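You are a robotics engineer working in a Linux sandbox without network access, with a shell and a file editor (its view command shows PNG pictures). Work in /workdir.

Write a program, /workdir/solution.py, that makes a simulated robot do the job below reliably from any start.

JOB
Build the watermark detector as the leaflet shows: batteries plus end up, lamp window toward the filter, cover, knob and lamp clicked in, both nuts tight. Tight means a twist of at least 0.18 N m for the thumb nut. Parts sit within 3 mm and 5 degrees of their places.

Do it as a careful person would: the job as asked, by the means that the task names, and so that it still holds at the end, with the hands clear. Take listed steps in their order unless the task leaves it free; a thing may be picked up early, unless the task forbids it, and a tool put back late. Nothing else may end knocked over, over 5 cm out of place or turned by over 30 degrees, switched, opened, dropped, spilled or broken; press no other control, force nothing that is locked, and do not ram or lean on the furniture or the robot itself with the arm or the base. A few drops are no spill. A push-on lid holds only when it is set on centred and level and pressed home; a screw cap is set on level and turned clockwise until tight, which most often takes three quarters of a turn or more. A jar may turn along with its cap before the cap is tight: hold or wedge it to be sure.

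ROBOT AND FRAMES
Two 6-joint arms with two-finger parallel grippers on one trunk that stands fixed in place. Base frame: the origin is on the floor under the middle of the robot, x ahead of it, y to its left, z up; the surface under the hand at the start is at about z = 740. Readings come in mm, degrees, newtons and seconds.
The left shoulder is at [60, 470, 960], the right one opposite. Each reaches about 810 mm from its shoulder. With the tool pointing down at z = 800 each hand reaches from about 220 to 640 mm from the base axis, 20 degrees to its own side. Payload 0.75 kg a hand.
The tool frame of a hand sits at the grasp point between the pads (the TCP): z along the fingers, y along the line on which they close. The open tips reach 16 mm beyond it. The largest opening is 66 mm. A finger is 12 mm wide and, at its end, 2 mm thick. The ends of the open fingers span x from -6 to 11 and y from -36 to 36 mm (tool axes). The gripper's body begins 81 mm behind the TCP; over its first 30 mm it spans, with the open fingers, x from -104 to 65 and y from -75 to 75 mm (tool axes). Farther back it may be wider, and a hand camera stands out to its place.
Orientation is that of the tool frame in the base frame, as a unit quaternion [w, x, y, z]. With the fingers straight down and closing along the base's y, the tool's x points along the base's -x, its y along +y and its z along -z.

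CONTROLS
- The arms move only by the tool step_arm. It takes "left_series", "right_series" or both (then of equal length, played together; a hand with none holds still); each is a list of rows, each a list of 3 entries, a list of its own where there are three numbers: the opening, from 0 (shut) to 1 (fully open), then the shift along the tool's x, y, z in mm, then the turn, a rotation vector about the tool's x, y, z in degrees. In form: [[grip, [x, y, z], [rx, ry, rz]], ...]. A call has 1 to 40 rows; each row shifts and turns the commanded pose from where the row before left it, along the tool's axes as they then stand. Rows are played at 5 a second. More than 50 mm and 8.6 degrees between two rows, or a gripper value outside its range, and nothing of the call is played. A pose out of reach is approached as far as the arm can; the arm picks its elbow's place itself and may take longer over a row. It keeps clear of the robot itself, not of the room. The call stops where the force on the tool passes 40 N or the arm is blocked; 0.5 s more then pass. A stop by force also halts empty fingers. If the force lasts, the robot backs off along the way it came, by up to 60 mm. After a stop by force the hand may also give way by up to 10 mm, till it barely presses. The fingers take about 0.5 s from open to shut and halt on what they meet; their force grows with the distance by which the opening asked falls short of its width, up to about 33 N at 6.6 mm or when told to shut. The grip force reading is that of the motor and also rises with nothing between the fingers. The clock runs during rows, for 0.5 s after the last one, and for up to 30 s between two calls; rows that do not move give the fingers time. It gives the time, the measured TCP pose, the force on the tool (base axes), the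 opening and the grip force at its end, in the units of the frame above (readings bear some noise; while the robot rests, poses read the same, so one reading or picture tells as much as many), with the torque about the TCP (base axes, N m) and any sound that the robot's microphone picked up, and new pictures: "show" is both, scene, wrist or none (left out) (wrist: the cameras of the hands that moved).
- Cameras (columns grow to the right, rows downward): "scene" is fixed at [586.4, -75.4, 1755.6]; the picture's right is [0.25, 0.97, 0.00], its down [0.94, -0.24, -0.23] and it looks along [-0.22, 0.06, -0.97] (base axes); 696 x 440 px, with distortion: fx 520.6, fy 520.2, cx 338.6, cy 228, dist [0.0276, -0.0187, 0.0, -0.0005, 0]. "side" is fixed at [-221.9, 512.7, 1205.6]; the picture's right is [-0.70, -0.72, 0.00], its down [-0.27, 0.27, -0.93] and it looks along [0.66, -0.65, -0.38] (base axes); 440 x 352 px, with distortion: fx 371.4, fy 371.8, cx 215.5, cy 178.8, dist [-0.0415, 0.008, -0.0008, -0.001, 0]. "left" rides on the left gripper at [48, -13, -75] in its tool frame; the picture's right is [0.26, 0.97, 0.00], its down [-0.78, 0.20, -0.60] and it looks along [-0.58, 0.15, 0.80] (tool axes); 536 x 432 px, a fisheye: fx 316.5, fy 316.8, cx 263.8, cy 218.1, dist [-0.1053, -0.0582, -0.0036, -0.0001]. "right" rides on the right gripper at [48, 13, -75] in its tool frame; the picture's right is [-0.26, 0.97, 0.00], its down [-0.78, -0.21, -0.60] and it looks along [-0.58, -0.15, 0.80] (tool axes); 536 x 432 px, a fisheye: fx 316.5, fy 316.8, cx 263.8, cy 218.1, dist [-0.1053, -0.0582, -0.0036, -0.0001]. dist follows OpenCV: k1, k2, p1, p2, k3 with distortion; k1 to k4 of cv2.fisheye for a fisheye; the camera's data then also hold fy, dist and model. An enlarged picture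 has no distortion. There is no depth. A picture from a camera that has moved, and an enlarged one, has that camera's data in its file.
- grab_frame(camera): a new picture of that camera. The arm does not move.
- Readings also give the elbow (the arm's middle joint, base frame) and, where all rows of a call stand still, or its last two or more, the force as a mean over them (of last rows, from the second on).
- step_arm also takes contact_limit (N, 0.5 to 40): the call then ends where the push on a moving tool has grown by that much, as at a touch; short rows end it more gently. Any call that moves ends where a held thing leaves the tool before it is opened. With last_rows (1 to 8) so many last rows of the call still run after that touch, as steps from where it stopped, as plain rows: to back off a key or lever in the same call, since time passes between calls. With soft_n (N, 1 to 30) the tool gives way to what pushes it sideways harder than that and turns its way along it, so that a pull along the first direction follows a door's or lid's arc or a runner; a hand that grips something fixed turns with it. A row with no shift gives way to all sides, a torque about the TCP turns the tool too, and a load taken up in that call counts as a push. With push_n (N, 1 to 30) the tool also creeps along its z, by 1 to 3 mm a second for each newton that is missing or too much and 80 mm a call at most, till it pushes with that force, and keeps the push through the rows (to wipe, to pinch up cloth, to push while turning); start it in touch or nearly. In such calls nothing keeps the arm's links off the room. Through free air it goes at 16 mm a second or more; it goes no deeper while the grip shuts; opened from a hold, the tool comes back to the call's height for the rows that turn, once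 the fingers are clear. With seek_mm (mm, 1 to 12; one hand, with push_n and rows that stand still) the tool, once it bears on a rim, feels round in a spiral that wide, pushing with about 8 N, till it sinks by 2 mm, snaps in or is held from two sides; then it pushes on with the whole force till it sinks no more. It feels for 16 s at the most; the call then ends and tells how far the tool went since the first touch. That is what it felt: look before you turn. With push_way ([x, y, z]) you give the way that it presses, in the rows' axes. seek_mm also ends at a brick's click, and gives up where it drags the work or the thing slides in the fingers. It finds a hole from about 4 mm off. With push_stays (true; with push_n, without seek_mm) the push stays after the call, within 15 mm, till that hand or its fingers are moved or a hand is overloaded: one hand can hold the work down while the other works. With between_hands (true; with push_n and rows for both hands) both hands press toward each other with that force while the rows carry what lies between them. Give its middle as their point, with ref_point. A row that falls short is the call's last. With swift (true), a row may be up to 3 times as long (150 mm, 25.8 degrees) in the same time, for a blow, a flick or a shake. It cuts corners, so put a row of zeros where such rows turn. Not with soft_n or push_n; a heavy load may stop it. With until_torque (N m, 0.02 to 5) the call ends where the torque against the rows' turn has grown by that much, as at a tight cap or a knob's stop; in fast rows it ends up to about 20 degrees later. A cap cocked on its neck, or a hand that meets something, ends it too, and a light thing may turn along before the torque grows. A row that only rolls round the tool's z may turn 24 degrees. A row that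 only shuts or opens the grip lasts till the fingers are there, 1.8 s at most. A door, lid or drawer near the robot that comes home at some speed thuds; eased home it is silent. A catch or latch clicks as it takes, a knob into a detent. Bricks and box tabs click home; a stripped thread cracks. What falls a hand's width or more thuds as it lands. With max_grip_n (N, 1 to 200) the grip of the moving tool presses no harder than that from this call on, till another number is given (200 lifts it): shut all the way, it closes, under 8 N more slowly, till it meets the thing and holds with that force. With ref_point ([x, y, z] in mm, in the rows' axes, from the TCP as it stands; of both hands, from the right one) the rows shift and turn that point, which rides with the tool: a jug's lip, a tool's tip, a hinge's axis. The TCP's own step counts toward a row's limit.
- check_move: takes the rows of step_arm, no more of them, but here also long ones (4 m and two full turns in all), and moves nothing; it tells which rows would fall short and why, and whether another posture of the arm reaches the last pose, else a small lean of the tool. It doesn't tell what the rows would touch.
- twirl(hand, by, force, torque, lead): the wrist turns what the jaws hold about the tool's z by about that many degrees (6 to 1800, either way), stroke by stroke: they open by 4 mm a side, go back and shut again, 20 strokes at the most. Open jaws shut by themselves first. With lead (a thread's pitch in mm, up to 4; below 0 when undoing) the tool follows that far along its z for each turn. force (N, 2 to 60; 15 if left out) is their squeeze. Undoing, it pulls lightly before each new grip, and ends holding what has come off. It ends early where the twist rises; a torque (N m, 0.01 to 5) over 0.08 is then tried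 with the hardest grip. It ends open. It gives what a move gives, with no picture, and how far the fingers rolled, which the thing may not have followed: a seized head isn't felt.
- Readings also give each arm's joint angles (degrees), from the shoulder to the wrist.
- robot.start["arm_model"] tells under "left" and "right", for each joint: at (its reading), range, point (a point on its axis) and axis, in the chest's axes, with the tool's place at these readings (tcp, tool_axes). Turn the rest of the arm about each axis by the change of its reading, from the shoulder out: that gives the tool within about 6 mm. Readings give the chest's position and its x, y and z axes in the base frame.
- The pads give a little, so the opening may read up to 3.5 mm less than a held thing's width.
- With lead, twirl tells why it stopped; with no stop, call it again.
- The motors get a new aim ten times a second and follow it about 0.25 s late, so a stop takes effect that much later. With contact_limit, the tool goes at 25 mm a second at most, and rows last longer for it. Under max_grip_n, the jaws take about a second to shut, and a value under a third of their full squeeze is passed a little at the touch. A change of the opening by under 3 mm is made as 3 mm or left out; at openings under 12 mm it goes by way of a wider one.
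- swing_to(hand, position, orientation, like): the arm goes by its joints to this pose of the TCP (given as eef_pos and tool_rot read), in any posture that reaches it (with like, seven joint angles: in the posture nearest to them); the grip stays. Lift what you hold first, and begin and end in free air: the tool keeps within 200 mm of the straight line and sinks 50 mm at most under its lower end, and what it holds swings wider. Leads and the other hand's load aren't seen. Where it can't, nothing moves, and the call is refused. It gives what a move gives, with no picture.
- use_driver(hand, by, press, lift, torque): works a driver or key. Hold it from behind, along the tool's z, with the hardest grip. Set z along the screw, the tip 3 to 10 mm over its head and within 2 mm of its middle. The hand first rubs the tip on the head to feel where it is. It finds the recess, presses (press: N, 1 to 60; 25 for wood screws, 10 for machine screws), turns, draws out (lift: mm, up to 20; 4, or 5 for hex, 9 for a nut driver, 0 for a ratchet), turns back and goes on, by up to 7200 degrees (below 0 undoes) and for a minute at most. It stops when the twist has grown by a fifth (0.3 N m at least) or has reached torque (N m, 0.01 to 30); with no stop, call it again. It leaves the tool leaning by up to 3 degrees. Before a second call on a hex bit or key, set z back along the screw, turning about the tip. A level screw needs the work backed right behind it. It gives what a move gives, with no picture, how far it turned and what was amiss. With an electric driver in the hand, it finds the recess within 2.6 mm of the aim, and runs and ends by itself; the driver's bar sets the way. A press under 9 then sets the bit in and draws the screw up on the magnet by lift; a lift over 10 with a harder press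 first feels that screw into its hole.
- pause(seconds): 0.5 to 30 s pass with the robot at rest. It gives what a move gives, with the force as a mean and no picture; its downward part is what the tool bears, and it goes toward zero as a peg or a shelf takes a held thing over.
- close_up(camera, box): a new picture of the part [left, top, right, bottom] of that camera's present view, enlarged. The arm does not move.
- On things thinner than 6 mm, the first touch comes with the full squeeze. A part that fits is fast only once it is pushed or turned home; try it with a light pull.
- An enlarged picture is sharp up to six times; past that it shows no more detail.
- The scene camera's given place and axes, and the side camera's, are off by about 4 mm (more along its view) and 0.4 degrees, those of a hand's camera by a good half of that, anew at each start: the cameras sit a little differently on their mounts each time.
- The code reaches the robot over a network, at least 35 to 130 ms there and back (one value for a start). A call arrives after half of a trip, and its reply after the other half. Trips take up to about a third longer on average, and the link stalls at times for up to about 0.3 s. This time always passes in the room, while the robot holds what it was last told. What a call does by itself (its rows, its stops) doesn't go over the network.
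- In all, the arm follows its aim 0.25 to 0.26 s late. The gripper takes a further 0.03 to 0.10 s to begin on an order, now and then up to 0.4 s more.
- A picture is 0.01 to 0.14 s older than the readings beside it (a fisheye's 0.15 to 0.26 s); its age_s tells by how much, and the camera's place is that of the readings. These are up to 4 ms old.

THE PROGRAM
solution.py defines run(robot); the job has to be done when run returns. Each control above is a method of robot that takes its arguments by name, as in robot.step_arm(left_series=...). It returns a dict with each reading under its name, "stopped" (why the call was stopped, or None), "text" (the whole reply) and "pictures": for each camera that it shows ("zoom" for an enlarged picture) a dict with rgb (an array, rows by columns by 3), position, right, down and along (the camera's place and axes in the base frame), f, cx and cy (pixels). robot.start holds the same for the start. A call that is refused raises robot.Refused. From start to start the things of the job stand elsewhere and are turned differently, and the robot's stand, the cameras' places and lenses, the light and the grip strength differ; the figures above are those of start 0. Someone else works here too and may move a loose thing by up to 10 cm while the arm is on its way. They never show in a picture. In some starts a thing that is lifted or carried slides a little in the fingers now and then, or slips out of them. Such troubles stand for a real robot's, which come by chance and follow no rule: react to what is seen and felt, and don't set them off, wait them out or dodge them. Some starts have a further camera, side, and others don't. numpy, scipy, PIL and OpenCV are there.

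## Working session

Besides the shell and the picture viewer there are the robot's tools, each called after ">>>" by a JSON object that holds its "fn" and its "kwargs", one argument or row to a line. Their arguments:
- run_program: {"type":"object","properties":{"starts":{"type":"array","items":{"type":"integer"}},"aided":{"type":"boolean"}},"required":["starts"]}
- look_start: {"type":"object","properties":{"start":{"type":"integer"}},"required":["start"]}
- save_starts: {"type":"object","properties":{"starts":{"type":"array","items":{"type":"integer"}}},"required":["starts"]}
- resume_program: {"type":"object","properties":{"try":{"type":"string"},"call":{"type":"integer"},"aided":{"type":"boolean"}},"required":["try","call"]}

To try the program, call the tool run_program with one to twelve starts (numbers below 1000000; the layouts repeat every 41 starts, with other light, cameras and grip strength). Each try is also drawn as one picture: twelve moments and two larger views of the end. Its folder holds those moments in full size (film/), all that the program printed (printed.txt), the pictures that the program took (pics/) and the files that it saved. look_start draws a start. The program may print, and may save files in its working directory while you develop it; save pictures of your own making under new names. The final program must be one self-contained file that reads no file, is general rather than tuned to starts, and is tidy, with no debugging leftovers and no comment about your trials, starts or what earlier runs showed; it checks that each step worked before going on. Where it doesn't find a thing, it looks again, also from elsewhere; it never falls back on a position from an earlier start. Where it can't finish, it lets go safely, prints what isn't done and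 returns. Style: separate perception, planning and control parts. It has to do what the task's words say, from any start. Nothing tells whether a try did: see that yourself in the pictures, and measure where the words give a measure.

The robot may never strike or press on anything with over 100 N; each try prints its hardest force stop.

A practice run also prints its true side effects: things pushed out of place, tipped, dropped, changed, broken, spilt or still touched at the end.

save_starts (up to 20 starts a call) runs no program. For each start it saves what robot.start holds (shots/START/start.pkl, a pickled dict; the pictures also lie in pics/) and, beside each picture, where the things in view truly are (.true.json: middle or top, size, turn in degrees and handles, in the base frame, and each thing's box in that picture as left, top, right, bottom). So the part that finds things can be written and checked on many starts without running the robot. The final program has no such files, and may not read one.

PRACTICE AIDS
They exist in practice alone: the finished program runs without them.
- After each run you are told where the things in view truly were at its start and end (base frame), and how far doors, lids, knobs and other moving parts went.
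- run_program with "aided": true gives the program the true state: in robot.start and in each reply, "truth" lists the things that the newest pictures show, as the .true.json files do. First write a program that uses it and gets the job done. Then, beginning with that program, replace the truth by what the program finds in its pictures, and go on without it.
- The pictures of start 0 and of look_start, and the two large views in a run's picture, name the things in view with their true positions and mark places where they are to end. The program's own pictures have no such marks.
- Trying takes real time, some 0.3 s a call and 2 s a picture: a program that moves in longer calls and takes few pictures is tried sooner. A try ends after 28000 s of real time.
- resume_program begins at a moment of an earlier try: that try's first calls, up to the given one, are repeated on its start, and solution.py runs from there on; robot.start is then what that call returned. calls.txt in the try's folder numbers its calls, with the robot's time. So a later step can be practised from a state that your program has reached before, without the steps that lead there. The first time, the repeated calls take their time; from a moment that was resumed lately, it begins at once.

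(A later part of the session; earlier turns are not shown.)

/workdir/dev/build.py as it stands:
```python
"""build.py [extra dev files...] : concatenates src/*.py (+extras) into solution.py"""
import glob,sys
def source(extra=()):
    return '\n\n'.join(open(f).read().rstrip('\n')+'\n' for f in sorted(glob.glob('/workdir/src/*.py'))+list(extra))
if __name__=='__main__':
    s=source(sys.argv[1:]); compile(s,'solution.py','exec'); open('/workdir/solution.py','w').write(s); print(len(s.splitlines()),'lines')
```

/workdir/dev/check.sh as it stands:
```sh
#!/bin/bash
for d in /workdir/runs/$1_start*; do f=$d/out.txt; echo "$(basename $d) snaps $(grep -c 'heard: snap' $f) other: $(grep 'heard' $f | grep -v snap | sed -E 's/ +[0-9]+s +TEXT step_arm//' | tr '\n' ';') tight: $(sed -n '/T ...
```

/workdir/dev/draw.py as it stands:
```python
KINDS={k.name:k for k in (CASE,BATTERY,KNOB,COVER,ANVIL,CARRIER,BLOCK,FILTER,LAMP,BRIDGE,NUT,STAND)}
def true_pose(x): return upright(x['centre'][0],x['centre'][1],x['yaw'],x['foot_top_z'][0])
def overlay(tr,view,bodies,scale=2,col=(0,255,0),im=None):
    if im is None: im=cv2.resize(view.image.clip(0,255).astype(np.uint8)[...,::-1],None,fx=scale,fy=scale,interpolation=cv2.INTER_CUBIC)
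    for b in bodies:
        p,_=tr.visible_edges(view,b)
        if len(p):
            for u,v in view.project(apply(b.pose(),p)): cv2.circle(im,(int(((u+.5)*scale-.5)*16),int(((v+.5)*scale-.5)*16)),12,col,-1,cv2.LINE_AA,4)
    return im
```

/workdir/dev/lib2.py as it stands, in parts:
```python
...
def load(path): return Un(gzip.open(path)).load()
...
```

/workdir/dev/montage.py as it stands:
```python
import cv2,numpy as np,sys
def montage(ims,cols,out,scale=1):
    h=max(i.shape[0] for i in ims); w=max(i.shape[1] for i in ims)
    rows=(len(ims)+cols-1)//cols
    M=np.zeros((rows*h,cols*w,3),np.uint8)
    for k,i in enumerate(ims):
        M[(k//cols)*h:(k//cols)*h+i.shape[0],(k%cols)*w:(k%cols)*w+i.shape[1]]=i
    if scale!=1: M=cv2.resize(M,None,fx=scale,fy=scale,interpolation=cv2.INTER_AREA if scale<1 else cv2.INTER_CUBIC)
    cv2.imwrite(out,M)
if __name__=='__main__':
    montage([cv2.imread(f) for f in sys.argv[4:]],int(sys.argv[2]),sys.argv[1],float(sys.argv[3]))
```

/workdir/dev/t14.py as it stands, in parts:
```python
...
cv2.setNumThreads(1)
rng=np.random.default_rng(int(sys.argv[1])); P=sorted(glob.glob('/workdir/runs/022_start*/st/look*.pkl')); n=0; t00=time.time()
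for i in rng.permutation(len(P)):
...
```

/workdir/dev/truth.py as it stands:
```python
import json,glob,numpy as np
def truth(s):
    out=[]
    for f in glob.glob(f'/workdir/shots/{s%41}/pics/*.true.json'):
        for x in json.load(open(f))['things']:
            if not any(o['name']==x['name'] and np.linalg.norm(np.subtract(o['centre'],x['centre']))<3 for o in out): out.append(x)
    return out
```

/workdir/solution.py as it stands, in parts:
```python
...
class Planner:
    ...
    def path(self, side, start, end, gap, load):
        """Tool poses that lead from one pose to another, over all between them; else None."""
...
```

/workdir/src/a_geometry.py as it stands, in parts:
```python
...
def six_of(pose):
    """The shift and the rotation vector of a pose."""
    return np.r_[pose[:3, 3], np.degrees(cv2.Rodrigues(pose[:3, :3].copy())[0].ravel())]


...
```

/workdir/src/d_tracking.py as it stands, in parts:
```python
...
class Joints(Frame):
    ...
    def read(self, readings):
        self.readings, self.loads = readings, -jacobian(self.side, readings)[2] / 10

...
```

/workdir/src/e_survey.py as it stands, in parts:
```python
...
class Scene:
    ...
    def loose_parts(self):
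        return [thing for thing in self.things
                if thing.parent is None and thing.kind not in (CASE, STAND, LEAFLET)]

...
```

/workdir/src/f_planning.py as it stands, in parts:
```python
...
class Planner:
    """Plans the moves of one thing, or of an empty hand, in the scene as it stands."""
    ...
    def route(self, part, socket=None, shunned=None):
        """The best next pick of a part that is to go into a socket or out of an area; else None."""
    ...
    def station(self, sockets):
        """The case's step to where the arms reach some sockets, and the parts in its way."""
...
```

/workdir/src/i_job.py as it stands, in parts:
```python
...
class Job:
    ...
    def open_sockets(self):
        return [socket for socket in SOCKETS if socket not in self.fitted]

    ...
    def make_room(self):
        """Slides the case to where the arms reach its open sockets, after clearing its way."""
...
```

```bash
        print("not done: " + ", ".join(undone) if undone else "the detector is built")


def run(robot):
    job = Job(robot)
    try:
        job.build()
    except Exception as error:
        print(f"giving up: {error}")
    job.finish()
EOF
python3 - <<'EOF'
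exec(open('/workdir/dev/files.py').read())
sub(C,'"""The body with its wells, shaft and slots, and a bracket and a stud at each end of the press."""','"""The body with its wells, shaft and slots, and the brackets and studs of the press."""')
sub(Ev,'''            spots = [(spot, None) for spot, _ in thick_spots(strange)] if crowded else blobs(strange)
''','''            spots = blobs(strange)
            if crowded:
                spots = [(spot, None) for spot, _ in thick_spots(strange)]
''')
sub(F,'"""How much dearer than the best of some picks is the best one that can be made at a pose."""','"""How much dearer than the best of some picks is the best that can be made at a pose."""')
sub(F,'"""A pose on the table for a held part, from which it can be righted or fitted; else None."""','"""A pose on the table from which a held part can be righted or fitted; else None."""')
sub(F,'"""The cost for an arm to turn a nut, its tool\'s pose, and the rolls that it has room for."""','"""The cost for an arm to turn a nut, its tool\'s pose, and the rolls it has room for."""')
sub(TR,"lag=s.lag(s.readings)","lag=s.command_for(s.readings)-s.readings")
sub(TR,"'find_mark','seek')","'find_mark','seek','routes')")
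EOF
awk 'length>100{print FILENAME":"FNR": "$0}' src/*.py; python3 dev/build.py; cat dev/lib2.py dev/t7.py dev/t13.py; grep -n "picks\|fitting" /tmp/src025/f_planning.py | head -30
```

```text
2642 lines
exec(open('/workdir/dev/lib.py').read())
import gzip
class Un(pickle.Unpickler):
    def find_class(s,m,n):
        if n in globals() and isinstance(globals()[n],type) and not m.startswith(('numpy','scipy','builtins')): return globals()[n]
        return super().find_class(m,n)
    def persistent_load(s,i):
        if i in('robot','none'): return None
        if i[0]=='g': return globals()[i[2:]]
        if i[0]=='s': return SOCKETS[int(i[2:])]
        k=[k for k in globals().values() if isinstance(k,Kind) and k.name==i[2:]][0]
        return k if i[0]=='k' else k.shape
def load(path): return Un(gzip.open(path)).load()
def moves(path):
    f=open(path,'rb'); out=[]
    while True:
        try: out.append(pickle.load(f))
        except EOFError: return out
Thing.oriented=True
"""offline survey on recorded pictures: t7.py checkpoint..."""
exec(open('/workdir/dev/lib2.py').read())
import json,re
def pic(f):
    p=json.load(open(f[:-4]+'.json')); p['rgb']=cv2.imread(f)[...,::-1].copy(); return p
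def recorded(d):
    return sorted(((int(os.path.basename(f).split('_')[0]),f) for f in glob.glob(d+'/pics/*.png')))
def replay_survey(path):
    job,_=load(path); d=os.path.dirname(os.path.dirname(path)); n=int(os.path.basename(path)[:4])
    if not hasattr(job.scene,"clutter"): job.scene.clutter=np.zeros(MAP_SIZE//CELL,np.uint8)
    npic=sum(l.split()[-1] in('grab_frame','close_up') for l in open(d+'/calls.txt').readlines()[:n])
    R=[x for x in recorded(d) if x[0]>0][npic:]; i=[j for j,(k,f) in enumerate(R) if 'scene' in f][0]
    Z=list(itertools.takewhile(lambda x:'zoom' in x[1],R[i+1:])); eyes=job.eyes; Z=[View(pic(f),eyes.camera) for k,f in Z[:12]+Z[12:][-12:]]
    eyes.overview=View(pic(R[i][1]),eyes.camera); eyes.take_overview=lambda:eyes.overview
    def enlarge(pt,r):
        e=[np.abs((z.project(pt)[0]-[348,220])/[348,220]).max() for z in Z]
        return Z[np.argmin(e)] if Z and min(e)<.85 else eyes.overview
    eyes.enlarge=enlarge
    return job
_m=Finder.match
def m(s,kind,place,rest,*a):
    r=_m(s,kind,place,rest,*a); LOG.append((np.round(place[:2]),kind.name,kind.way_of(rest),round(r.score,2))); return r
Finder.match=m; LOG=[]
if __name__=='__main__':
  for path in sys.argv[1:]:
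    job=replay_survey(path); t=time.time(); LOG.clear(); print(path,[k.name for k in job.scene.missing_kinds()][:3]); print(job.eyes.survey(),[k.name for k in job.scene.missing_kinds()],'%.1fs'%(time.time()-t),len(LOG))
    print(' '.join('%s%s:%d:%.2f'%(l[0],l[1].split()[-1],l[2],l[3]) for l in LOG if l[3]>.25)); print(sorted({tuple((l[0]/30).round()*30) for l in LOG if l[3]<.25})) if len(LOG)>80 else 0
"""offline refit: t13.py look.pkl[:kind] ..."""
exec(open('/workdir/dev/t11.py').read().split("if __name__")[0])
_m=Finder.match
def m(s,kind,place,rest,*a):
    r=_m(s,kind,place,rest,*a); LOG.append(r); return r
Finder.match=m; LOG=[]
def tilt(p): return np.degrees(np.arccos(p[2,2].clip(-1,1)))
def refit(path,draw=None):
    path,*k=path.split(':'); sc,hand,f,p,T=load(path); e=eyes_for(sc)
    if not hasattr(sc,'clutter'): sc.clutter=np.zeros(MAP_SIZE//CELL,np.uint8)
    for t in sc.things: t.oriented=True
    kind=globals()[k[0]] if k else f.kind; near=f.middle() if f else sc.lost_at
    if f: sc.tracker.remove(f)
    old=list(sc.things); LOG.clear(); t0=time.time(); e.seek(hand,p,near,True)
    new=[t for t in sc.things if t not in old and t.kind is kind]
    x=min([x for x in T if x['name']==kind.name],key=lambda x:np.linalg.norm(x['centre']-near),default=None)
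    best=sorted(LOG,key=lambda r:-r.score)[:3]
    print(path[-24:],kind.name[-6:],'%.0fs n%d'%(time.time()-t0,len(LOG)),[((t.middle()-x['centre']).round().tolist(),round(tilt(t.pose()))) for t in new if x],'true',x and x['tilt'],' '.join('%.2f%s%d'%(r.score,'L' if r.leaning else 'f',r.kind.way_of(r.pose)) for r in best))
    if draw is not None: draw.append(overlay(sc.tracker,View(p,hand.camera),new,1,(255,0,255)))
if __name__=='__main__':
    for a in sys.argv[1:]: refit(a)
154:    def picks(self, kind, pose, options=None):
159:            picks = self.picks(kind, pose, plain)
160:            return picks if picks and picks[0][0] < 4 else self.picks(kind, pose, askew)
166:        """The cost of fitting a part held in a given way, and its seated pose in the case's frame."""
176:    def fitting_grasps(self, socket):
195:    def set_down(self, kind, side, grasp, fitting, shunned=None):
196:        """A pose on the table for a held part from which it can be righted, or taken by a fitting grasp."""
200:        rest, fitting = kind.rests()[way], righting_grasps(kind, way) or fitting
202:        takers = {taker for _, taker, _ in fitting} or {side}
217:                    retakes = self.picks(kind, poses[index], [(cost - fitting[0][0], *rest) for cost, *rest in fitting[:48]]) if fitting else [[0]]
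225:        way, fitting = kind.way_of(pose), self.fitting_grasps(socket) if socket else []
226:        direct = [Route(part, *pick, True) for pick in self.picks(kind, pose, [] if way else fitting)[:1]]
227:        if direct and (direct[0].cost < fitting[0][0] + 4 or kind is FILTER):
230:        for cost, side, grasp in self.picks(kind, pose, righting_grasps(kind, way)) + self.picks(kind, pose):
232:            if key not in tried and len(tried) < 40 and self.set_down(kind, side, grasp, fitting, shunned) is not None:
```

```bash
cd /workdir && awk 'length>100{print FILENAME":"FNR": "$0}' src/*.py; cat dev/lib.py; ls runs | tail -30; ls runs/022_start1*/st | grep -v look | head -40
```

```text
import glob,sys,pickle,time,os
sys.path.insert(0,'/workdir/dev')
for _f in sorted(glob.glob('/workdir/src/*.py')): exec(compile(open(_f).read(),_f,'exec'))
from montage import montage
from truth import truth
np.set_printoptions(suppress=True,linewidth=200,precision=2)
exec(open('/workdir/dev/draw.py').read())
020_start7
021_start7
022_start10
022_start13
022_start14
022_start16
022_start17
022_start18
022_start19
022_start20
022_start21
022_start22
023_start24
023_start25
023_start26
023_start27
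023_start28
023_start29
023_start30
023_start31
024_start32
024_start33
025_start24
025_start25
025_start26
025_start27
025_start28
025_start29
025_start30
025_start31
runs/022_start10/st:
0002_survey.pkl
0031_make_room.pkl
0075_fit.pkl
0116_fit.pkl
0174_fit.pkl
0217_fit.pkl
0286_fit.pkl
0333_fit.pkl
0371_fit.pkl
0413_fit.pkl
0484_fit.pkl
0530_fit.pkl
0565_fit.pkl
0607_run_down.pkl
0667_fit.pkl
0735_run_down.pkl
0788_tighten.pkl
0881_free_hand.pkl

runs/022_start13/st:
0002_survey.pkl
0032_make_room.pkl
0074_fit.pkl
0079_free_hand.pkl
0081_survey.pkl
0092_fit.pkl
0128_fit.pkl
0161_fit.pkl
0203_fit.pkl
0247_fit.pkl
0295_fit.pkl
0329_fit.pkl
0362_fit.pkl
0426_fit.pkl
0476_fit.pkl
0525_fit.pkl
0568_run_down.pkl
0611_fit.pkl
0650_run_down.pkl
```

```bash
cd /workdir && timeout 250 python3 dev/t7.py runs/023_start26/st/0002_survey.pkl; timeout 250 python3 dev/t13.py runs/023_start30/st/look0107.pkl
```

```text
runs/023_start26/st/0002_survey.pkl ['battery', 'battery', 'dimmer knob']
[] [] 9.7s 63
[547.  17.]case:0:0.92 [617. 168.]cover:0:0.88 [ 569. -140.]bridge:0:1.00 [441. -99.]plate:0:0.28 [ 441. -100.]carrier:0:0.74 [442. -96.]block:0:0.28 [366.  38.]battery:0:0.84 [366.  38.]lamp:0:0.34 [363.  33.]nut:0:0.53 [445. 210.]battery:0:0.86 [445. 210.]lamp:0:0.34 [443. 207.]nut:0:0.51 [514. 242.]filter:0:0.59 [512. 239.]nut:0:0.27 [ 353. -143.]cover:0:0.28 [ 350. -150.]plate:0:1.00 [ 350. -150.]carrier:0:0.30 [ 352. -146.]block:0:0.30 [573. 292.]battery:0:0.52 [572. 290.]knob:0:0.94 [572. 290.]nut:0:0.27 [ 422. -200.]battery:0:0.37 [ 420. -209.]nut:0:0.97 [676. 311.]battery:0:0.34 [676. 311.]lamp:0:0.99 [395. 313.]battery:0:0.44 [396. 314.]filter:0:0.30 [391. 312.]nut:0:0.97 [ 428. -299.]plate:0:0.41 [ 430. -295.]block:0:1.00 [455. 457.]plate:0:0.27 [455. 457.]carrier:0:0.28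 [459. 455.]filter:0:0.33
_start30/st/look0107.pkl filter 17s n30 [([3.0, -1.0, 0.0], 74)] true 105 0.76L2 0.76L2 0.56L2
```

```bash
cd /workdir && cat > dev/t15.py <<'EOF'
"""planner outcomes on checkpoints: t15.py srcdir"""
import sys
exec(open('/workdir/dev/lib2.py').read().replace("open('/workdir/dev/lib.py').read()","open('/workdir/dev/lib.py').read().replace('/workdir/src',sys.argv[1])"))
for d in sorted(glob.glob('runs/022_start*'))[:6]:
    job,_=load(sorted(glob.glob(d+'/st/*make_room.pkl'))[0]); sc=job.scene
    step,way=Planner(sc,sc.case).station(job.open_sockets()); print(d,step,[p.kind.name for p in way])
    for f in sorted(glob.glob(d+'/st/*_fit.pkl')):
        job,(socket,)=load(f); sc=job.scene
        for part in sc.loose_parts():
            if part.kind is socket.kind:
                r=Planner(sc,part).route(part,socket); print(' ',part.kind.name,r and (r.side,round(float(r.cost),2),r.direct,six_of(r.grasp.tool).round(1).tolist()))
EOF
(timeout 500 python3 dev/t15.py /tmp/src025 > /tmp/o1.txt 2>&1 &) ; timeout 500 python3 dev/t15.py /workdir/src > /tmp/o2.txt 2>&1; sleep 20; wc -l /tmp/o1.txt /tmp/o2.txt; diff /tmp/o1.txt /tmp/o2.txt | head -30
```

```text
   92 /tmp/o1.txt
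   92 /tmp/o2.txt
  184 total
```

```bash
cd /workdir && cat > dev/lint.py <<'EOF'
"""unused and undefined names in solution.py (clean build)"""
import ast,re,builtins,symtable,sys
sys.path.insert(0,'/workdir/dev')
from build import source
s=source(); tree=ast.parse(s)
names=[n.name for n in ast.walk(tree) if isinstance(n,(ast.FunctionDef,ast.ClassDef))]
for n in tree.body:
    if isinstance(n,ast.Assign): names+=[x.id for t in n.targets for x in ast.walk(t) if isinstance(x,ast.Name)]
    if isinstance(n,(ast.Import,ast.ImportFrom)): names+=[(a.asname or a.name) for a in n.names]
used={n.id for n in ast.walk(tree) if isinstance(n,ast.Name) and isinstance(n.ctx,ast.Load)}|{n.attr for n in ast.walk(tree) if isinstance(n,ast.Attribute) and isinstance(n.ctx,ast.Load)}
print('unused',[n for n in names if n not in used and not n.startswith('__')])
print('attrs only stored',{n.attr for n in ast.walk(tree) if isinstance(n,ast.Attribute) and isinstance(n.ctx,ast.Store)}-used)
def walk(t):
    for x in t.get_symbols():
        if x.is_global() and x.is_referenced() and x.get_name() not in names and not hasattr(builtins,x.get_name()): print('undefined',x.get_name(),t.get_name())
    for c in t.get_children(): walk(c)
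walk(symtable.symtable(s,'s','exec'))
for f in ast.walk(tree):
    if isinstance(f,ast.FunctionDef):
        loads={n.id for n in ast.walk(f) if isinstance(n,ast.Name) and isinstance(n.ctx,ast.Load)}
        un=({n.id for n in ast.walk(f) if isinstance(n,ast.Name) and isinstance(n.ctx,ast.Store)}|{a.arg for a in f.args.args})-loads-{'_','self'}
        if un: print('local unused',f.name,un)
import numpy,cv2
known=set(names)|{n.attr for n in ast.walk(tree) if isinstance(n,ast.Attribute) and isinstance(n.ctx,ast.Store)}|{n.target.id for n in ast.walk(tree) if isinstance(n,ast.AnnAssign)}
for m in (numpy,cv2,numpy.ndarray,numpy.linalg,list,dict,set,str): known|=set(dir(m))
print('other attrs',{n.attr for n in ast.walk(tree) if isinstance(n,ast.Attribute)}-known)
print('blank runs',len(re.findall(r'\n\n\n\n',s)),'trailing',len(re.findall(r' \n',s)),'long',sum(len(l)>100 for l in s.splitlines()))
EOF
python3 dev/lint.py
```

```text
unused ['run']
attrs only stored set()
undefined x top
undefined z top
undefined socket top
undefined self top
other attrs {'step_arm', 'close_up', 'cache', 'as_rotvec', 'Refused', 'as_quat', 'equations', 'product', 'standard_normal', 'start', 'swing_to', 'default_rng', 'grab_frame', 'from_quat', 'freedoms', '_replace', 'as_matrix', 'pairwise', 'cached_property', 'pause', 'from_matrix'}
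blank runs 0 trailing 0 long 0
```

```bash
cd /workdir && rm -rf /tmp/src026 && cp -r src /tmp/src026 && python3 dev/build.py dev/trace.py && df -h /workdir | tail -1
```

```text
2793 lines
/dev/vda        252G  8.9G   73G  11% /
```

>>> {"fn": "run_program", "kwargs": {
  "starts": [24,25,26,27,28,29,30,31,34,35],
  "aided": true
}}

```text
start 24: the program ran to its end; ended at 1268 s after 955 calls; force stops 0; side effects: none; picture: runs/026_start24/film.png
truly, at the start (base frame, mm): detector case middle [505.0, 20.0, 792.0], turned -90.0 degrees; anvil plate middle [317.0, -6.0, 746.0], turned -71.0 degrees; stamp carrier middle [364.0, -235.0, 745.0], turned -13.0 degrees; acrylic block middle [334.0, -129.0, 754.0], turned 123.0 degrees; pressure bridge middle [538.0, -183.0, 744.0], turned -14.0 degrees; battery middle [517.0, 215.0, 765.0], turned 10.0 degrees; battery middle [604.0, 103.0, 765.0], turned 141.0 degrees; orange filter middle [639.0, 305.0, 775.0], turned -67.0 degrees; thumb nut middle [524.0, 159.0, 747.0], turned -15.0 degrees; thumb nut middle [312.0, 161.0, 747.0], turned 150.0 degrees; battery cover middle [490.0, 301.0, 760.0], turned -98.0 degrees; plug-in lamp middle [391.0, 53.0, 766.0], turned -71.0 degrees; dimmer knob middle [579.0, -102.0, 748.0], turned 168.0 degrees; detector leaflet middle [774.0, -95.0, 873.0], turned -84.0 degrees; title plate middle [450.0, 465.0, 754.0], turned -90.0 degrees
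truly, at the end (base frame, mm): detector case middle [344.0, 35.0, 792.0], turned -91.0 degrees; anvil plate middle [331.0, 12.0, 778.0], turned -91.0 degrees; stamp carrier middle [331.0, 14.0, 789.0], turned 89.0 degrees; acrylic block middle [331.0, 14.0, 808.0], turned 89.0 degrees; pressure bridge middle [330.0, 13.0, 826.0], turned 90.0 degrees; battery middle [381.0, 100.0, 783.0], turned -7.0 degrees; battery middle [352.0, 100.0, 783.0], turned 137.0 degrees; orange filter middle [363.0, 12.0, 789.0], turned 90.0 degrees; thumb nut middle [331.0, 55.0, 838.0], turned -100.0 degrees; thumb nut middle [330.0, -29.0, 838.0], turned 102.0 degrees; battery cover middle [366.0, 101.0, 792.0], turned -91.0 degrees; plug-in lamp middle [386.0, 12.0, 784.0], turned -91.0 degrees; dimmer knob middle [307.0, 101.0, 780.0], turned 140.0 degrees
trouble: the dimmer knob does not go in
the detector is built

start 25: the program ran to its end; ended at 1505 s after 1038 calls; force stops 0; side effects: none; picture: runs/026_start25/film.png
truly, at the start (base frame, mm): detector case middle [455.0, 70.0, 792.0], turned -90.0 degrees; anvil plate middle [324.0, -159.0, 746.0], turned -34.0 degrees; stamp carrier middle [555.0, -230.0, 745.0], turned -92.0 degrees; acrylic block middle [435.0, -83.0, 754.0], turned 59.0 degrees; pressure bridge middle [558.0, -38.0, 744.0], turned -88.0 degrees; battery middle [577.0, 116.0, 765.0], turned 35.0 degrees; battery middle [510.0, 222.0, 765.0], turned 153.0 degrees; orange filter middle [636.0, 274.0, 775.0], turned -66.0 degrees; thumb nut middle [351.0, 152.0, 747.0], turned -1.0 degrees; thumb nut middle [305.0, 220.0, 747.0], turned -135.0 degrees; battery cover middle [675.0, 393.0, 760.0], turned 178.0 degrees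; plug-in lamp middle [415.0, 321.0, 766.0], turned 170.0 degrees; dimmer knob middle [341.0, -20.0, 748.0], turned -13.0 degrees; title plate middle [400.0, 515.0, 754.0], turned -90.0 degrees; cover rack middle [445.0, 515.0, 745.0], turned -90.0 degrees; album cover middle [485.0, 515.0, 753.0], turned -90.0 degrees
truly, at the end (base frame, mm): detector case middle [421.0, 102.0, 792.0], turned -97.0 degrees; anvil plate middle [405.0, 82.0, 778.0], turned 83.0 degrees; stamp carrier middle [405.0, 82.0, 789.0], turned -97.0 degrees; acrylic block middle [404.0, 82.0, 808.0], turned 83.0 degrees; pressure bridge middle [405.0, 83.0, 826.0], turned -97.0 degrees; battery middle [435.0, 167.0, 783.0], turned 26.0 degrees; battery middle [465.0, 163.0, 783.0], turned 145.0 degrees; orange filter middle [438.0, 78.0, 789.0], turned 84.0 degrees; thumb nut middle [410.0, 124.0, 838.0], turned -77.0 degrees; thumb nut middle [400.0, 41.0, 838.0], turned -168.0 degrees; battery cover middle [450.0, 166.0, 792.0], turned 83.0 degrees; plug-in lamp middle [460.0, 76.0, 784.0], turned -97.0 degrees; dimmer knob middle [391.0, 173.0, 780.0], turned -6.0 degrees
trouble: stopped in row 8 (left hand): the held thing left the tool; the commanded pose is now the measured one
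trouble: the anvil plate is not where it was
trouble: the right arm has no free path
trouble: the right arm has no free path
the detector is built

start 26: the program ran to its end; ended at 1337 s after 934 calls; force stops 0; side effects: none; picture: runs/026_start26/film.png
truly, at the start (base frame, mm): detector case middle [545.0, 30.0, 792.0], turned -168.0 degrees; anvil plate middle [345.0, -141.0, 746.0], turned -15.0 degrees; stamp carrier middle [436.0, -91.0, 745.0], turned -172.0 degrees; acrylic block middle [425.0, -282.0, 754.0], turned 135.0 degrees; pressure bridge middle [564.0, -130.0, 744.0], turned -111.0 degrees; battery middle [438.0, 218.0, 765.0], turned -163.0 degrees; battery middle [359.0, 45.0, 765.0], turned 134.0 degrees; orange filter middle [510.0, 253.0, 775.0], turned -78.0 degrees; thumb nut middle [385.0, 321.0, 747.0], turned -121.0 degrees; thumb nut middle [414.0, -199.0, 747.0], turned 151.0 degrees; battery cover middle [611.0, 179.0, 760.0], turned 145.0 degrees; plug-in lamp middle [668.0, 322.0, 766.0], turned 87.0 degrees; dimmer knob middle [566.0, 299.0, 748.0], turned 109.0 degrees; orange album leaf middle [393.0, 645.0, 753.0], turned -90.0 degrees; red album leaf middle [480.0, 645.0, 753.0], turned -90.0 degrees; leaf rack middle [480.0, 645.0, 745.0], turned -90.0 degrees
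truly, at the end (base frame, mm): detector case middle [401.0, 125.0, 792.0], turned -166.0 degrees; anvil plate middle [376.0, 133.0, 778.0], turned -166.0 degrees; stamp carrier middle [376.0, 134.0, 789.0], turned -166.0 degrees; acrylic block middle [377.0, 133.0, 808.0], turned 14.0 degrees; pressure bridge middle [376.0, 133.0, 826.0], turned 14.0 degrees; battery middle [472.0, 107.0, 783.0], turned -178.0 degrees; battery middle [465.0, 136.0, 783.0], turned 146.0 degrees; orange filter middle [384.0, 100.0, 789.0], turned -166.0 degrees; thumb nut middle [417.0, 144.0, 838.0], turned 156.0 degrees; thumb nut middle [335.0, 124.0, 838.0], turned 143.0 degrees; battery cover middle [470.0, 121.0, 792.0], turned -166.0 degrees; plug-in lamp middle [389.0, 79.0, 784.0], turned -166.0 degrees; dimmer knob middle [456.0, 178.0, 780.0], turned 80.0 degrees
the detector is built

start 27: the program ran to its end; ended at 1203 s after 852 calls; force stops 0; side effects: none; picture: runs/026_start27/film.png
truly, at the start (base frame, mm): detector case middle [485.0, -40.0, 792.0], turned 178.0 degrees; anvil plate middle [391.0, -202.0, 746.0], turned 161.0 degrees; stamp carrier middle [430.0, -277.0, 745.0], turned 162.0 degrees; acrylic block middle [499.0, 78.0, 754.0], turned -101.0 degrees; pressure bridge middle [649.0, -202.0, 744.0], turned 169.0 degrees; battery middle [452.0, 232.0, 765.0], turned 73.0 degrees; battery middle [306.0, 24.0, 765.0], turned 166.0 degrees; orange filter middle [547.0, 301.0, 775.0], turned -103.0 degrees; thumb nut middle [532.0, -199.0, 747.0], turned 107.0 degrees; thumb nut middle [471.0, -176.0, 747.0], turned 127.0 degrees; battery cover middle [363.0, 230.0, 760.0], turned 36.0 degrees; plug-in lamp middle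 [358.0, 2.0, 766.0], turned -69.0 degrees; dimmer knob middle [274.0, 65.0, 748.0], turned -180.0 degrees; filter stand middle [547.0, 301.0, 748.0], turned -103.0 degrees; detector leaflet middle [744.0, 78.0, 873.0], turned -79.0 degrees
truly, at the end (base frame, mm): detector case middle [330.0, -28.0, 792.0], turned 178.0 degrees; anvil plate middle [308.0, -13.0, 778.0], turned 178.0 degrees; stamp carrier middle [308.0, -14.0, 789.0], turned 179.0 degrees; acrylic block middle [308.0, -13.0, 808.0], turned -2.0 degrees; pressure bridge middle [309.0, -13.0, 826.0], turned -2.0 degrees; battery middle [395.0, -66.0, 783.0], turned -100.0 degrees; battery middle [396.0, -37.0, 783.0], turned 162.0 degrees; orange filter middle [308.0, -48.0, 789.0], turned 179.0 degrees; thumb nut middle [350.0, -15.0, 838.0], turned 52.0 degrees; thumb nut middle [266.0, -12.0, 838.0], turned 179.0 degrees; battery cover middle [395.0, -51.0, 792.0], turned -2.0 degrees; plug-in lamp middle [307.0, -70.0, 784.0], turned 178.0 degrees; dimmer knob middle [397.0, 8.0, 780.0], turned 168.0 degrees
trouble: the battery is not where it was
the detector is built

start 28: the program ran to its end; ended at 1205 s after 860 calls; force stops 0; side effects: none; picture: runs/026_start28/film.png
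truly, at the start (base frame, mm): detector case middle [462.0, 53.0, 792.0], turned -84.0 degrees; anvil plate middle [560.0, -186.0, 746.0], turned -76.0 degrees; stamp carrier middle [524.0, -279.0, 745.0], turned -127.0 degrees; acrylic block middle [380.0, -169.0, 754.0], turned -109.0 degrees; pressure bridge middle [398.0, -284.0, 744.0], turned 106.0 degrees; battery middle [301.0, 247.0, 765.0], turned 13.0 degrees; battery middle [600.0, 72.0, 765.0], turned 106.0 degrees; orange filter middle [579.0, 177.0, 775.0], turned -69.0 degrees; thumb nut middle [293.0, -177.0, 747.0], turned -176.0 degrees; thumb nut middle [497.0, -104.0, 747.0], turned 90.0 degrees; battery cover middle [380.0, 222.0, 760.0], turned 120.0 degrees; plug-in lamp middle [349.0, 88.0, 766.0], turned 83.0 degrees; dimmer knob middle [296.0, -67.0, 748.0], turned 136.0 degrees; filter stand middle [579.0, 177.0, 748.0], turned -69.0 degrees; title plate middle [400.0, 415.0, 754.0], turned -90.0 degrees; cover rack middle [445.0, 415.0, 745.0], turned -90.0 degrees
truly, at the end (base frame, mm): detector case middle [314.0, 16.0, 792.0], turned -82.0 degrees; anvil plate middle [303.0, -7.0, 778.0], turned -82.0 degrees; stamp carrier middle [303.0, -6.0, 789.0], turned -83.0 degrees; acrylic block middle [303.0, -7.0, 808.0], turned -83.0 degrees; pressure bridge middle [303.0, -7.0, 826.0], turned 97.0 degrees; battery middle [340.0, 86.0, 783.0], turned 3.0 degrees; battery middle [311.0, 82.0, 783.0], turned 63.0 degrees; orange filter middle [337.0, -3.0, 789.0], turned 97.0 degrees; thumb nut middle [297.0, 34.0, 838.0], turned -127.0 degrees; thumb nut middle [308.0, -49.0, 838.0], turned -17.0 degrees; battery cover middle [326.0, 85.0, 792.0], turned 98.0 degrees; plug-in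 lamp middle [358.0, 0.0, 784.0], turned -83.0 degrees; dimmer knob middle [267.0, 77.0, 780.0], turned 124.0 degrees; title plate middle [400.0, 415.0, 754.0], turned -90.0 degrees
trouble: the dimmer knob is not where it was
the detector is built

start 29: the program ran to its end; ended at 1298 s after 896 calls; force stops 0; side effects: none; picture: runs/026_start29/film.png
truly, at the start (base frame, mm): detector case middle [497.0, -147.0, 792.0], turned 154.0 degrees; anvil plate middle [297.0, -168.0, 746.0], turned 122.0 degrees; stamp carrier middle [314.0, -263.0, 745.0], turned -106.0 degrees; acrylic block middle [548.0, -340.0, 754.0], turned -51.0 degrees; pressure bridge middle [353.0, -382.0, 744.0], turned -82.0 degrees; battery middle [358.0, -10.0, 765.0], turned 35.0 degrees; battery middle [479.0, 30.0, 765.0], turned -104.0 degrees; orange filter middle [480.0, 212.0, 775.0], turned -60.0 degrees; thumb nut middle [268.0, 160.0, 747.0], turned 168.0 degrees; thumb nut middle [377.0, 81.0, 747.0], turned 134.0 degrees; battery cover middle [336.0, 192.0, 760.0], turned 50.0 degrees; plug-in lamp middle [318.0, 106.0, 766.0], turned -28.0 degrees; dimmer knob middle [478.0, 113.0, 748.0], turned -54.0 degrees; filter stand middle [480.0, 212.0, 748.0], turned -60.0 degrees; title plate middle [400.0, 365.0, 754.0], turned -90.0 degrees; cover rack middle [445.0, 365.0, 745.0], turned -90.0 degrees
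truly, at the end (base frame, mm): detector case middle [463.0, -171.0, 792.0], turned 153.0 degrees; anvil plate middle [451.0, -148.0, 778.0], turned -27.0 degrees; stamp carrier middle [451.0, -148.0, 789.0], turned 153.0 degrees; acrylic block middle [451.0, -148.0, 808.0], turned -27.0 degrees; pressure bridge middle [450.0, -148.0, 826.0], turned 153.0 degrees; battery middle [506.0, -232.0, 783.0], turned 12.0 degrees; battery middle [519.0, -206.0, 783.0], turned -103.0 degrees; orange filter middle [435.0, -179.0, 789.0], turned -28.0 degrees; thumb nut middle [487.0, -167.0, 838.0], turned 128.0 degrees; thumb nut middle [413.0, -129.0, 838.0], turned 21.0 degrees; battery cover middle [513.0, -219.0, 792.0], turned -27.0 degrees; plug-in lamp middle [425.0, -198.0, 784.0], turned 154.0 degrees; dimmer knob middle [539.0, -167.0, 780.0], turned -98.0 degrees; title plate middle [400.0, 365.0, 754.0], turned -90.0 degrees
the detector is built

start 30: the program ran to its end; ended at 1294 s after 892 calls; force stops 0; side effects: none; picture: runs/026_start30/film.png
truly, at the start (base frame, mm): detector case middle [470.0, -65.0, 792.0], turned -5.0 degrees; anvil plate middle [366.0, -200.0, 746.0], turned 179.0 degrees; stamp carrier middle [502.0, -364.0, 745.0], turned 58.0 degrees; acrylic block middle [312.0, -31.0, 754.0], turned 100.0 degrees; pressure bridge middle [609.0, -197.0, 744.0], turned -93.0 degrees; battery middle [617.0, -60.0, 765.0], turned 61.0 degrees; battery middle [305.0, 76.0, 765.0], turned 171.0 degrees; orange filter middle [517.0, 109.0, 775.0], turned -98.0 degrees; thumb nut middle [369.0, 111.0, 747.0], turned 61.0 degrees; thumb nut middle [495.0, -187.0, 747.0], turned 41.0 degrees; battery cover middle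 [428.0, 250.0, 760.0], turned -146.0 degrees; plug-in lamp middle [714.0, 231.0, 766.0], turned -65.0 degrees; dimmer knob middle [437.0, 99.0, 748.0], turned 34.0 degrees; filter stand middle [517.0, 109.0, 748.0], turned -98.0 degrees; title plate middle [450.0, 365.0, 754.0], turned -90.0 degrees; cover rack middle [495.0, 365.0, 745.0], turned -90.0 degrees
truly, at the end (base frame, mm): detector case middle [402.0, -90.0, 792.0], turned -11.0 degrees; anvil plate middle [421.0, -107.0, 778.0], turned 169.0 degrees; stamp carrier middle [421.0, -108.0, 789.0], turned -10.0 degrees; acrylic block middle [422.0, -108.0, 808.0], turned -11.0 degrees; pressure bridge middle [422.0, -108.0, 826.0], turned -11.0 degrees; battery middle [345.0, -42.0, 783.0], turned 126.0 degrees; battery middle [339.0, -72.0, 783.0], turned 23.0 degrees; orange filter middle [428.0, -75.0, 789.0], turned 170.0 degrees; thumb nut middle [462.0, -116.0, 838.0], turned -49.0 degrees; thumb nut middle [380.0, -100.0, 838.0], turned 28.0 degrees; battery cover middle [341.0, -57.0, 792.0], turned 169.0 degrees; plug-in lamp middle [432.0, -53.0, 784.0], turned -10.0 degrees; dimmer knob middle [330.0, -115.0, 780.0], turned 8.0 degrees
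the detector is built

start 31: the program ran to its end; ended at 1269 s after 871 calls; force stops 0; side effects: none; picture: runs/026_start31/film.png
truly, at the start (base frame, mm): detector case middle [439.0, 45.0, 792.0], turned 40.0 degrees; anvil plate middle [222.0, -25.0, 746.0], turned 135.0 degrees; stamp carrier middle [238.0, -153.0, 745.0], turned 63.0 degrees; acrylic block middle [311.0, -156.0, 754.0], turned 84.0 degrees; pressure bridge middle [449.0, -218.0, 744.0], turned -84.0 degrees; battery middle [315.0, 273.0, 765.0], turned 59.0 degrees; battery middle [435.0, 190.0, 765.0], turned 147.0 degrees; orange filter middle [512.0, 353.0, 775.0], turned -62.0 degrees; thumb nut middle [315.0, -232.0, 747.0], turned 27.0 degrees; thumb nut middle [342.0, 206.0, 747.0], turned -14.0 degrees; battery cover middle [288.0, 367.0, 760.0], turned 146.0 degrees; plug-in lamp middle [405.0, 324.0, 766.0], turned -60.0 degrees; dimmer knob middle [519.0, 441.0, 748.0], turned -103.0 degrees; filter stand middle [512.0, 353.0, 748.0], turned -62.0 degrees; title plate middle [350.0, 515.0, 754.0], turned -90.0 degrees; cover rack middle [395.0, 515.0, 745.0], turned -90.0 degrees
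truly, at the end (base frame, mm): detector case middle [402.0, 55.0, 792.0], turned 39.0 degrees; anvil plate middle [428.0, 57.0, 778.0], turned -141.0 degrees; stamp carrier middle [428.0, 58.0, 789.0], turned -141.0 degrees; acrylic block middle [427.0, 58.0, 808.0], turned 40.0 degrees; pressure bridge middle [427.0, 58.0, 826.0], turned -141.0 degrees; battery middle [348.0, 17.0, 783.0], turned 42.0 degrees; battery middle [329.0, 41.0, 783.0], turned 109.0 degrees; orange filter middle [407.0, 84.0, 789.0], turned -141.0 degrees; thumb nut middle [460.0, 84.0, 838.0], turned -33.0 degrees; thumb nut middle [395.0, 31.0, 838.0], turned -67.0 degrees; battery cover middle [337.0, 29.0, 792.0], turned 39.0 degrees; plug-in lamp middle [392.0, 101.0, 784.0], turned 39.0 degrees; dimmer knob middle [375.0, -17.0, 780.0], turned -154.0 degrees
trouble: the anvil plate is not where it was
trouble: the pressure bridge is not where it was
the detector is built

start 34: the program ran to its end; ended at 1300 s after 879 calls; force stops 0; side effects: none; picture: runs/026_start34/film.png
truly, at the start (base frame, mm): detector case middle [464.0, -38.0, 792.0], turned -84.0 degrees; anvil plate middle [326.0, -133.0, 746.0], turned -165.0 degrees; stamp carrier middle [513.0, -247.0, 745.0], turned 150.0 degrees; acrylic block middle [297.0, -39.0, 754.0], turned 71.0 degrees; pressure bridge middle [630.0, -236.0, 744.0], turned 80.0 degrees; battery middle [685.0, 373.0, 765.0], turned 80.0 degrees; battery middle [445.0, 240.0, 765.0], turned 130.0 degrees; orange filter middle [573.0, 168.0, 775.0], turned -124.0 degrees; thumb nut middle [354.0, 44.0, 747.0], turned 26.0 degrees; thumb nut middle [441.0, -204.0, 747.0], turned -127.0 degrees; battery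 cover middle [374.0, 172.0, 760.0], turned -55.0 degrees; plug-in lamp middle [466.0, 116.0, 766.0], turned -126.0 degrees; dimmer knob middle [564.0, 290.0, 748.0], turned 19.0 degrees; filter stand middle [573.0, 168.0, 748.0], turned -124.0 degrees; title plate middle [450.0, 465.0, 754.0], turned -90.0 degrees; cover rack middle [495.0, 465.0, 745.0], turned -90.0 degrees
truly, at the end (base frame, mm): detector case middle [363.0, -43.0, 792.0], turned -87.0 degrees; anvil plate middle [350.0, -66.0, 778.0], turned -86.0 degrees; stamp carrier middle [351.0, -66.0, 789.0], turned -87.0 degrees; acrylic block middle [351.0, -67.0, 808.0], turned 93.0 degrees; pressure bridge middle [351.0, -66.0, 826.0], turned -86.0 degrees; battery middle [366.0, 23.0, 783.0], turned -74.0 degrees; battery middle [394.0, 25.0, 783.0], turned 107.0 degrees; orange filter middle [385.0, -63.0, 789.0], turned 94.0 degrees; thumb nut middle [348.0, -24.0, 838.0], turned 26.0 degrees; thumb nut middle [353.0, -108.0, 838.0], turned 163.0 degrees; battery cover middle [380.0, 24.0, 792.0], turned -87.0 degrees; plug-in lamp middle [406.0, -63.0, 784.0], turned -86.0 degrees; dimmer knob middle [321.0, 20.0, 780.0], turned -26.0 degrees
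the detector is built

start 35: the program ran to its end; ended at 1178 s after 827 calls; force stops 0; side effects: none; picture: runs/026_start35/film.png
truly, at the start (base frame, mm): detector case middle [457.0, -267.0, 792.0], turned -88.0 degrees; anvil plate middle [293.0, -338.0, 746.0], turned 86.0 degrees; stamp carrier middle [283.0, -462.0, 745.0], turned 120.0 degrees; acrylic block middle [384.0, -60.0, 754.0], turned 145.0 degrees; pressure bridge middle [497.0, -454.0, 744.0], turned 97.0 degrees; battery middle [278.0, -1.0, 765.0], turned -168.0 degrees; battery middle [444.0, 83.0, 765.0], turned -96.0 degrees; orange filter middle [624.0, 40.0, 775.0], turned -61.0 degrees; thumb nut middle [381.0, -131.0, 747.0], turned 80.0 degrees; thumb nut middle [311.0, -60.0, 747.0], turned -39.0 degrees; battery cover middle [490.0, -108.0, 760.0], turned -57.0 degrees; plug-in lamp middle [567.0, -148.0, 766.0], turned -107.0 degrees; dimmer knob middle [335.0, -214.0, 748.0], turned 120.0 degrees; title plate middle [400.0, 215.0, 754.0], turned -90.0 degrees; cover rack middle [445.0, 215.0, 745.0], turned -90.0 degrees; album cover middle [485.0, 215.0, 753.0], turned -90.0 degrees
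truly, at the end (base frame, mm): detector case middle [455.0, -269.0, 792.0], turned -87.0 degrees; anvil plate middle [443.0, -292.0, 778.0], turned 93.0 degrees; stamp carrier middle [443.0, -291.0, 789.0], turned -87.0 degrees; acrylic block middle [443.0, -291.0, 808.0], turned -87.0 degrees; pressure bridge middle [442.0, -293.0, 826.0], turned -87.0 degrees; battery middle [488.0, -202.0, 783.0], turned 166.0 degrees; battery middle [458.0, -203.0, 783.0], turned -154.0 degrees; orange filter middle [477.0, -290.0, 789.0], turned -87.0 degrees; thumb nut middle [440.0, -250.0, 838.0], turned 9.0 degrees; thumb nut middle [445.0, -334.0, 838.0], turned -97.0 degrees; battery cover middle [473.0, -202.0, 792.0], turned -86.0 degrees; plug-in lamp middle [498.0, -289.0, 784.0], turned -87.0 degrees; dimmer knob middle [414.0, -205.0, 780.0], turned 107.0 degrees; orange album leaf middle [343.0, 395.0, 753.0], turned -90.0 degrees; title plate middle [400.0, 215.0, 754.0], turned -90.0 degrees; cover rack middle [445.0, 215.0, 745.0], turned -90.0 degrees
the detector is built
```

```bash
cd /workdir && dev/check.sh 026 && for s in 24 25 26 27; do echo == $s; sed -n '/TIGHTEN/,$p' runs/026_start$s/out.txt | grep -E 'SCREW|TEXT|roll|screw' | cut -c1-210 | tail -16; done
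```

```text
026_start24 snaps 3 other:  tight: 94:-0.13 164:-0.03 1:-0.07 62:-0.02 2:-0.03  0  real 2676 cpu 147
026_start25 snaps 3 other:  tight: 105:-0.12 226:-0.04 18:-0.08 71:-0.10 19:-0.14  0  real 2995 cpu 174
026_start26 snaps 3 other:  tight: 88:-0.16 163:-0.04 59:-0.16 1:-0.08 3:-0.03  0  real 2640 cpu 154
026_start27 snaps 3 other:  tight: 233:-0.05 148:-0.04 1:-0.17 22:-0.14  0  real 2414 cpu 139
026_start28 snaps 3 other:  tight: 183:-0.17 33:-0.01 4:-0.17 67:-0.06 3:-0.19  0  real 2527 cpu 139
026_start29 snaps 3 other:  tight: 280:-0.11 210:-0.06 11:-0.08 9:-0.10 13:-0.06  0  real 2609 cpu 135
026_start30 snaps 3 other:  tight: 135:-0.14 72:-0.07 8:-0.15 16:-0.07 7:-0.11  0  real 2625 cpu 148
026_start31 snaps 3 other:  tight: 37:-0.11 219:-0.07 51:-0.17 5:-0.07 9:-0.06  0  real 2591 cpu 141
026_start34 snaps 3 other:  tight: 261:-0.05 233:-0.05 75:-0.05 26:-0.05 16:-0.06  0  real 2670 cpu 139
026_start35 snaps 3 other:  tight: 53:-0.17 278:-0.08 7:-0.09 73:-0.12 7:-0.11  0  real 2428 cpu 129
== 24
 888  1167s   SCREW nut 2.5222422936498816 0.15
 899  1185s    TEXT step_arm stopped in row 12 (left hand): the torque grew by the amount asked Tz -0.12 -0.02
 900  1185s    roll 164 of 295 True T -0.03 gap 25.3
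 904  1190s   screw True [ 0.41 -0.51] true [(826.0, 0), (838.0, 0), (838.0, 0)]
 904  1190s   SCREW nut 1.5 0.27
 914  1206s    TEXT step_arm stopped in row 3 (left hand): the torque grew by the amount asked Tz -0.14 -0.02
 915  1207s    roll 1 of 80 True T -0.07 gap 25.0
 919  1211s   screw True [ 0.66 -0.45] true [(826.0, 0), (838.0, 0), (838.0, 0)]
 919  1211s   SCREW nut 1.5 0.27
 930  1234s    TEXT step_arm stopped in row 32 (left hand): the torque grew by the amount asked Tz -0.01 0.0
 931  1235s    roll 62 of 80 True T -0.02 gap 25.0
 935  1239s   screw True [0.54 0.11] true [(826.0, 0), (838.0, 0), (838.0, 0)]
 935  1239s   SCREW nut 1.5 0.27
 946  1253s    TEXT step_arm stopped in row 4 (left hand): the torque grew by the amount asked Tz -0.19 -0.01
 947  1254s    roll 2 of 80 True T -0.03 gap 25.0
 951  1258s   screw True [0.84 0.1 ] true [(826.0, 0), (838.0, 0), (838.0, 0)]
== 25
 968  1383s   SCREW nut 2.770389987924588 0.15
 980  1405s    TEXT step_arm stopped in row 16 (left hand): the torque grew by the amount asked Tz -0.16 0.01
 981  1406s    roll 226 of 299 True T -0.04 gap 25.0
 985  1411s   screw True [ 0.27 -0.1 ] true [(826.0, 0), (838.0, 0), (838.0, 0)]
 985  1411s   SCREW nut 1.5 0.27
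 996  1435s    TEXT step_arm stopped in row 11 (left hand): the torque grew by the amount asked Tz -0.07 0.02
 997  1436s    roll 18 of 80 True T -0.08 gap 25.0
1001  1440s   screw True [ 0.3  -0.12] true [(826.0, 0), (838.0, 0), (838.0, 0)]
1001  1440s   SCREW nut 1.5 0.27
1012  1464s    TEXT step_arm stopped in row 38 (left hand): the torque grew by the amount asked Tz -0.25 -0.02
1013  1465s    roll 71 of 80 True T -0.10 gap 25.0
1017  1470s   screw True [0.46 0.06] true [(826.0, 0), (838.0, 0), (838.0, 0)]
1017  1470s   SCREW nut 1.5 0.27
1029  1490s    TEXT step_arm stopped in row 11 (left hand): the torque grew by the amount asked Tz -0.07 0.02
1030  1490s    roll 19 of 80 True T -0.14 gap 25.0
1034  1495s   screw True [0.62 0.12] true [(826.0, 0), (838.0, 0), (838.0, 0)]
== 26
 869  1233s   SCREW nut 2.881016383744196 0.15
 879  1253s    TEXT step_arm stopped in row 12 (left hand): the torque grew by the amount asked Tz -0.1 0.01
 880  1253s    roll 163 of 302 True T -0.04 gap 25.7
 884  1258s   screw True [0.45 0.65] true [(826.0, 0), (838.0, 0), (838.0, 0)]
 884  1258s   SCREW nut 1.5 0.27
 895  1284s    TEXT step_arm stopped in row 31 (left hand): the torque grew by the amount asked Tz -0.19 -0.01
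 896  1285s    roll 59 of 80 True T -0.16 gap 25.1
 900  1289s   screw True [0.42 0.25] true [(826.0, 0), (838.0, 0), (838.0, 0)]
 900  1289s   SCREW nut 1.5 0.27
 910  1304s    TEXT step_arm stopped in row 3 (left hand): the torque grew by the amount asked Tz -0.13 0.0
 911  1305s    roll 1 of 80 True T -0.08 gap 25.1
 915  1309s   screw True [0.11 0.62] true [(826.0, 0), (838.0, 0), (838.0, 0)]
 915  1309s   SCREW nut 1.5 0.27
 925  1322s    TEXT step_arm stopped in row 3 (left hand): the torque grew by the amount asked Tz -0.1 0.04
 926  1322s    roll 3 of 80 True T -0.03 gap 25.1
 930  1327s   screw True [0.22 0.58] true [(826.0, 0), (838.0, 0), (838.0, 0)]
== 27
 778  1084s   SCREW nut 3.59769578988481 0.15
 792  1110s    roll 297 of 298 False T 0.07 gap 25.1
 799  1122s    TEXT step_arm stopped in row 11 (right hand): the torque grew by the amount asked Tz 0.01 -0.17
 800  1123s    roll 148 of 300 True T -0.04 gap 25.1
 804  1127s   screw True [-0.69 -0.09] true [(826.0, 0), (838.0, 0), (838.0, 0)]
 804  1127s   SCREW nut 1.5 0.27
 814  1151s    roll 78 of 80 False T 0.34 gap 25.5
 818  1155s   screw True [-0.56  0.26] true [(826.0, 0), (838.0, 0), (838.0, 0)]
 818  1155s   SCREW nut 1.5 0.27
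 827  1168s    TEXT step_arm stopped in row 3 (right hand): the torque grew by the amount asked Tz -0.06 -0.24
 828  1169s    roll 1 of 80 True T -0.17 gap 25.8
 832  1173s   screw True [0.21 0.13] true [(826.0, 0), (838.0, 0), (838.0, 0)]
 832  1173s   SCREW nut 1.5 0.27
 843  1190s    TEXT step_arm stopped in row 13 (right hand): the torque grew by the amount asked Tz 0.02 -0.22
 844  1191s    roll 22 of 80 True T -0.14 gap 25.1
 848  1195s   screw True [0.22 0.14] true [(826.0, 0), (838.0, 0), (838.0, 0)]
```

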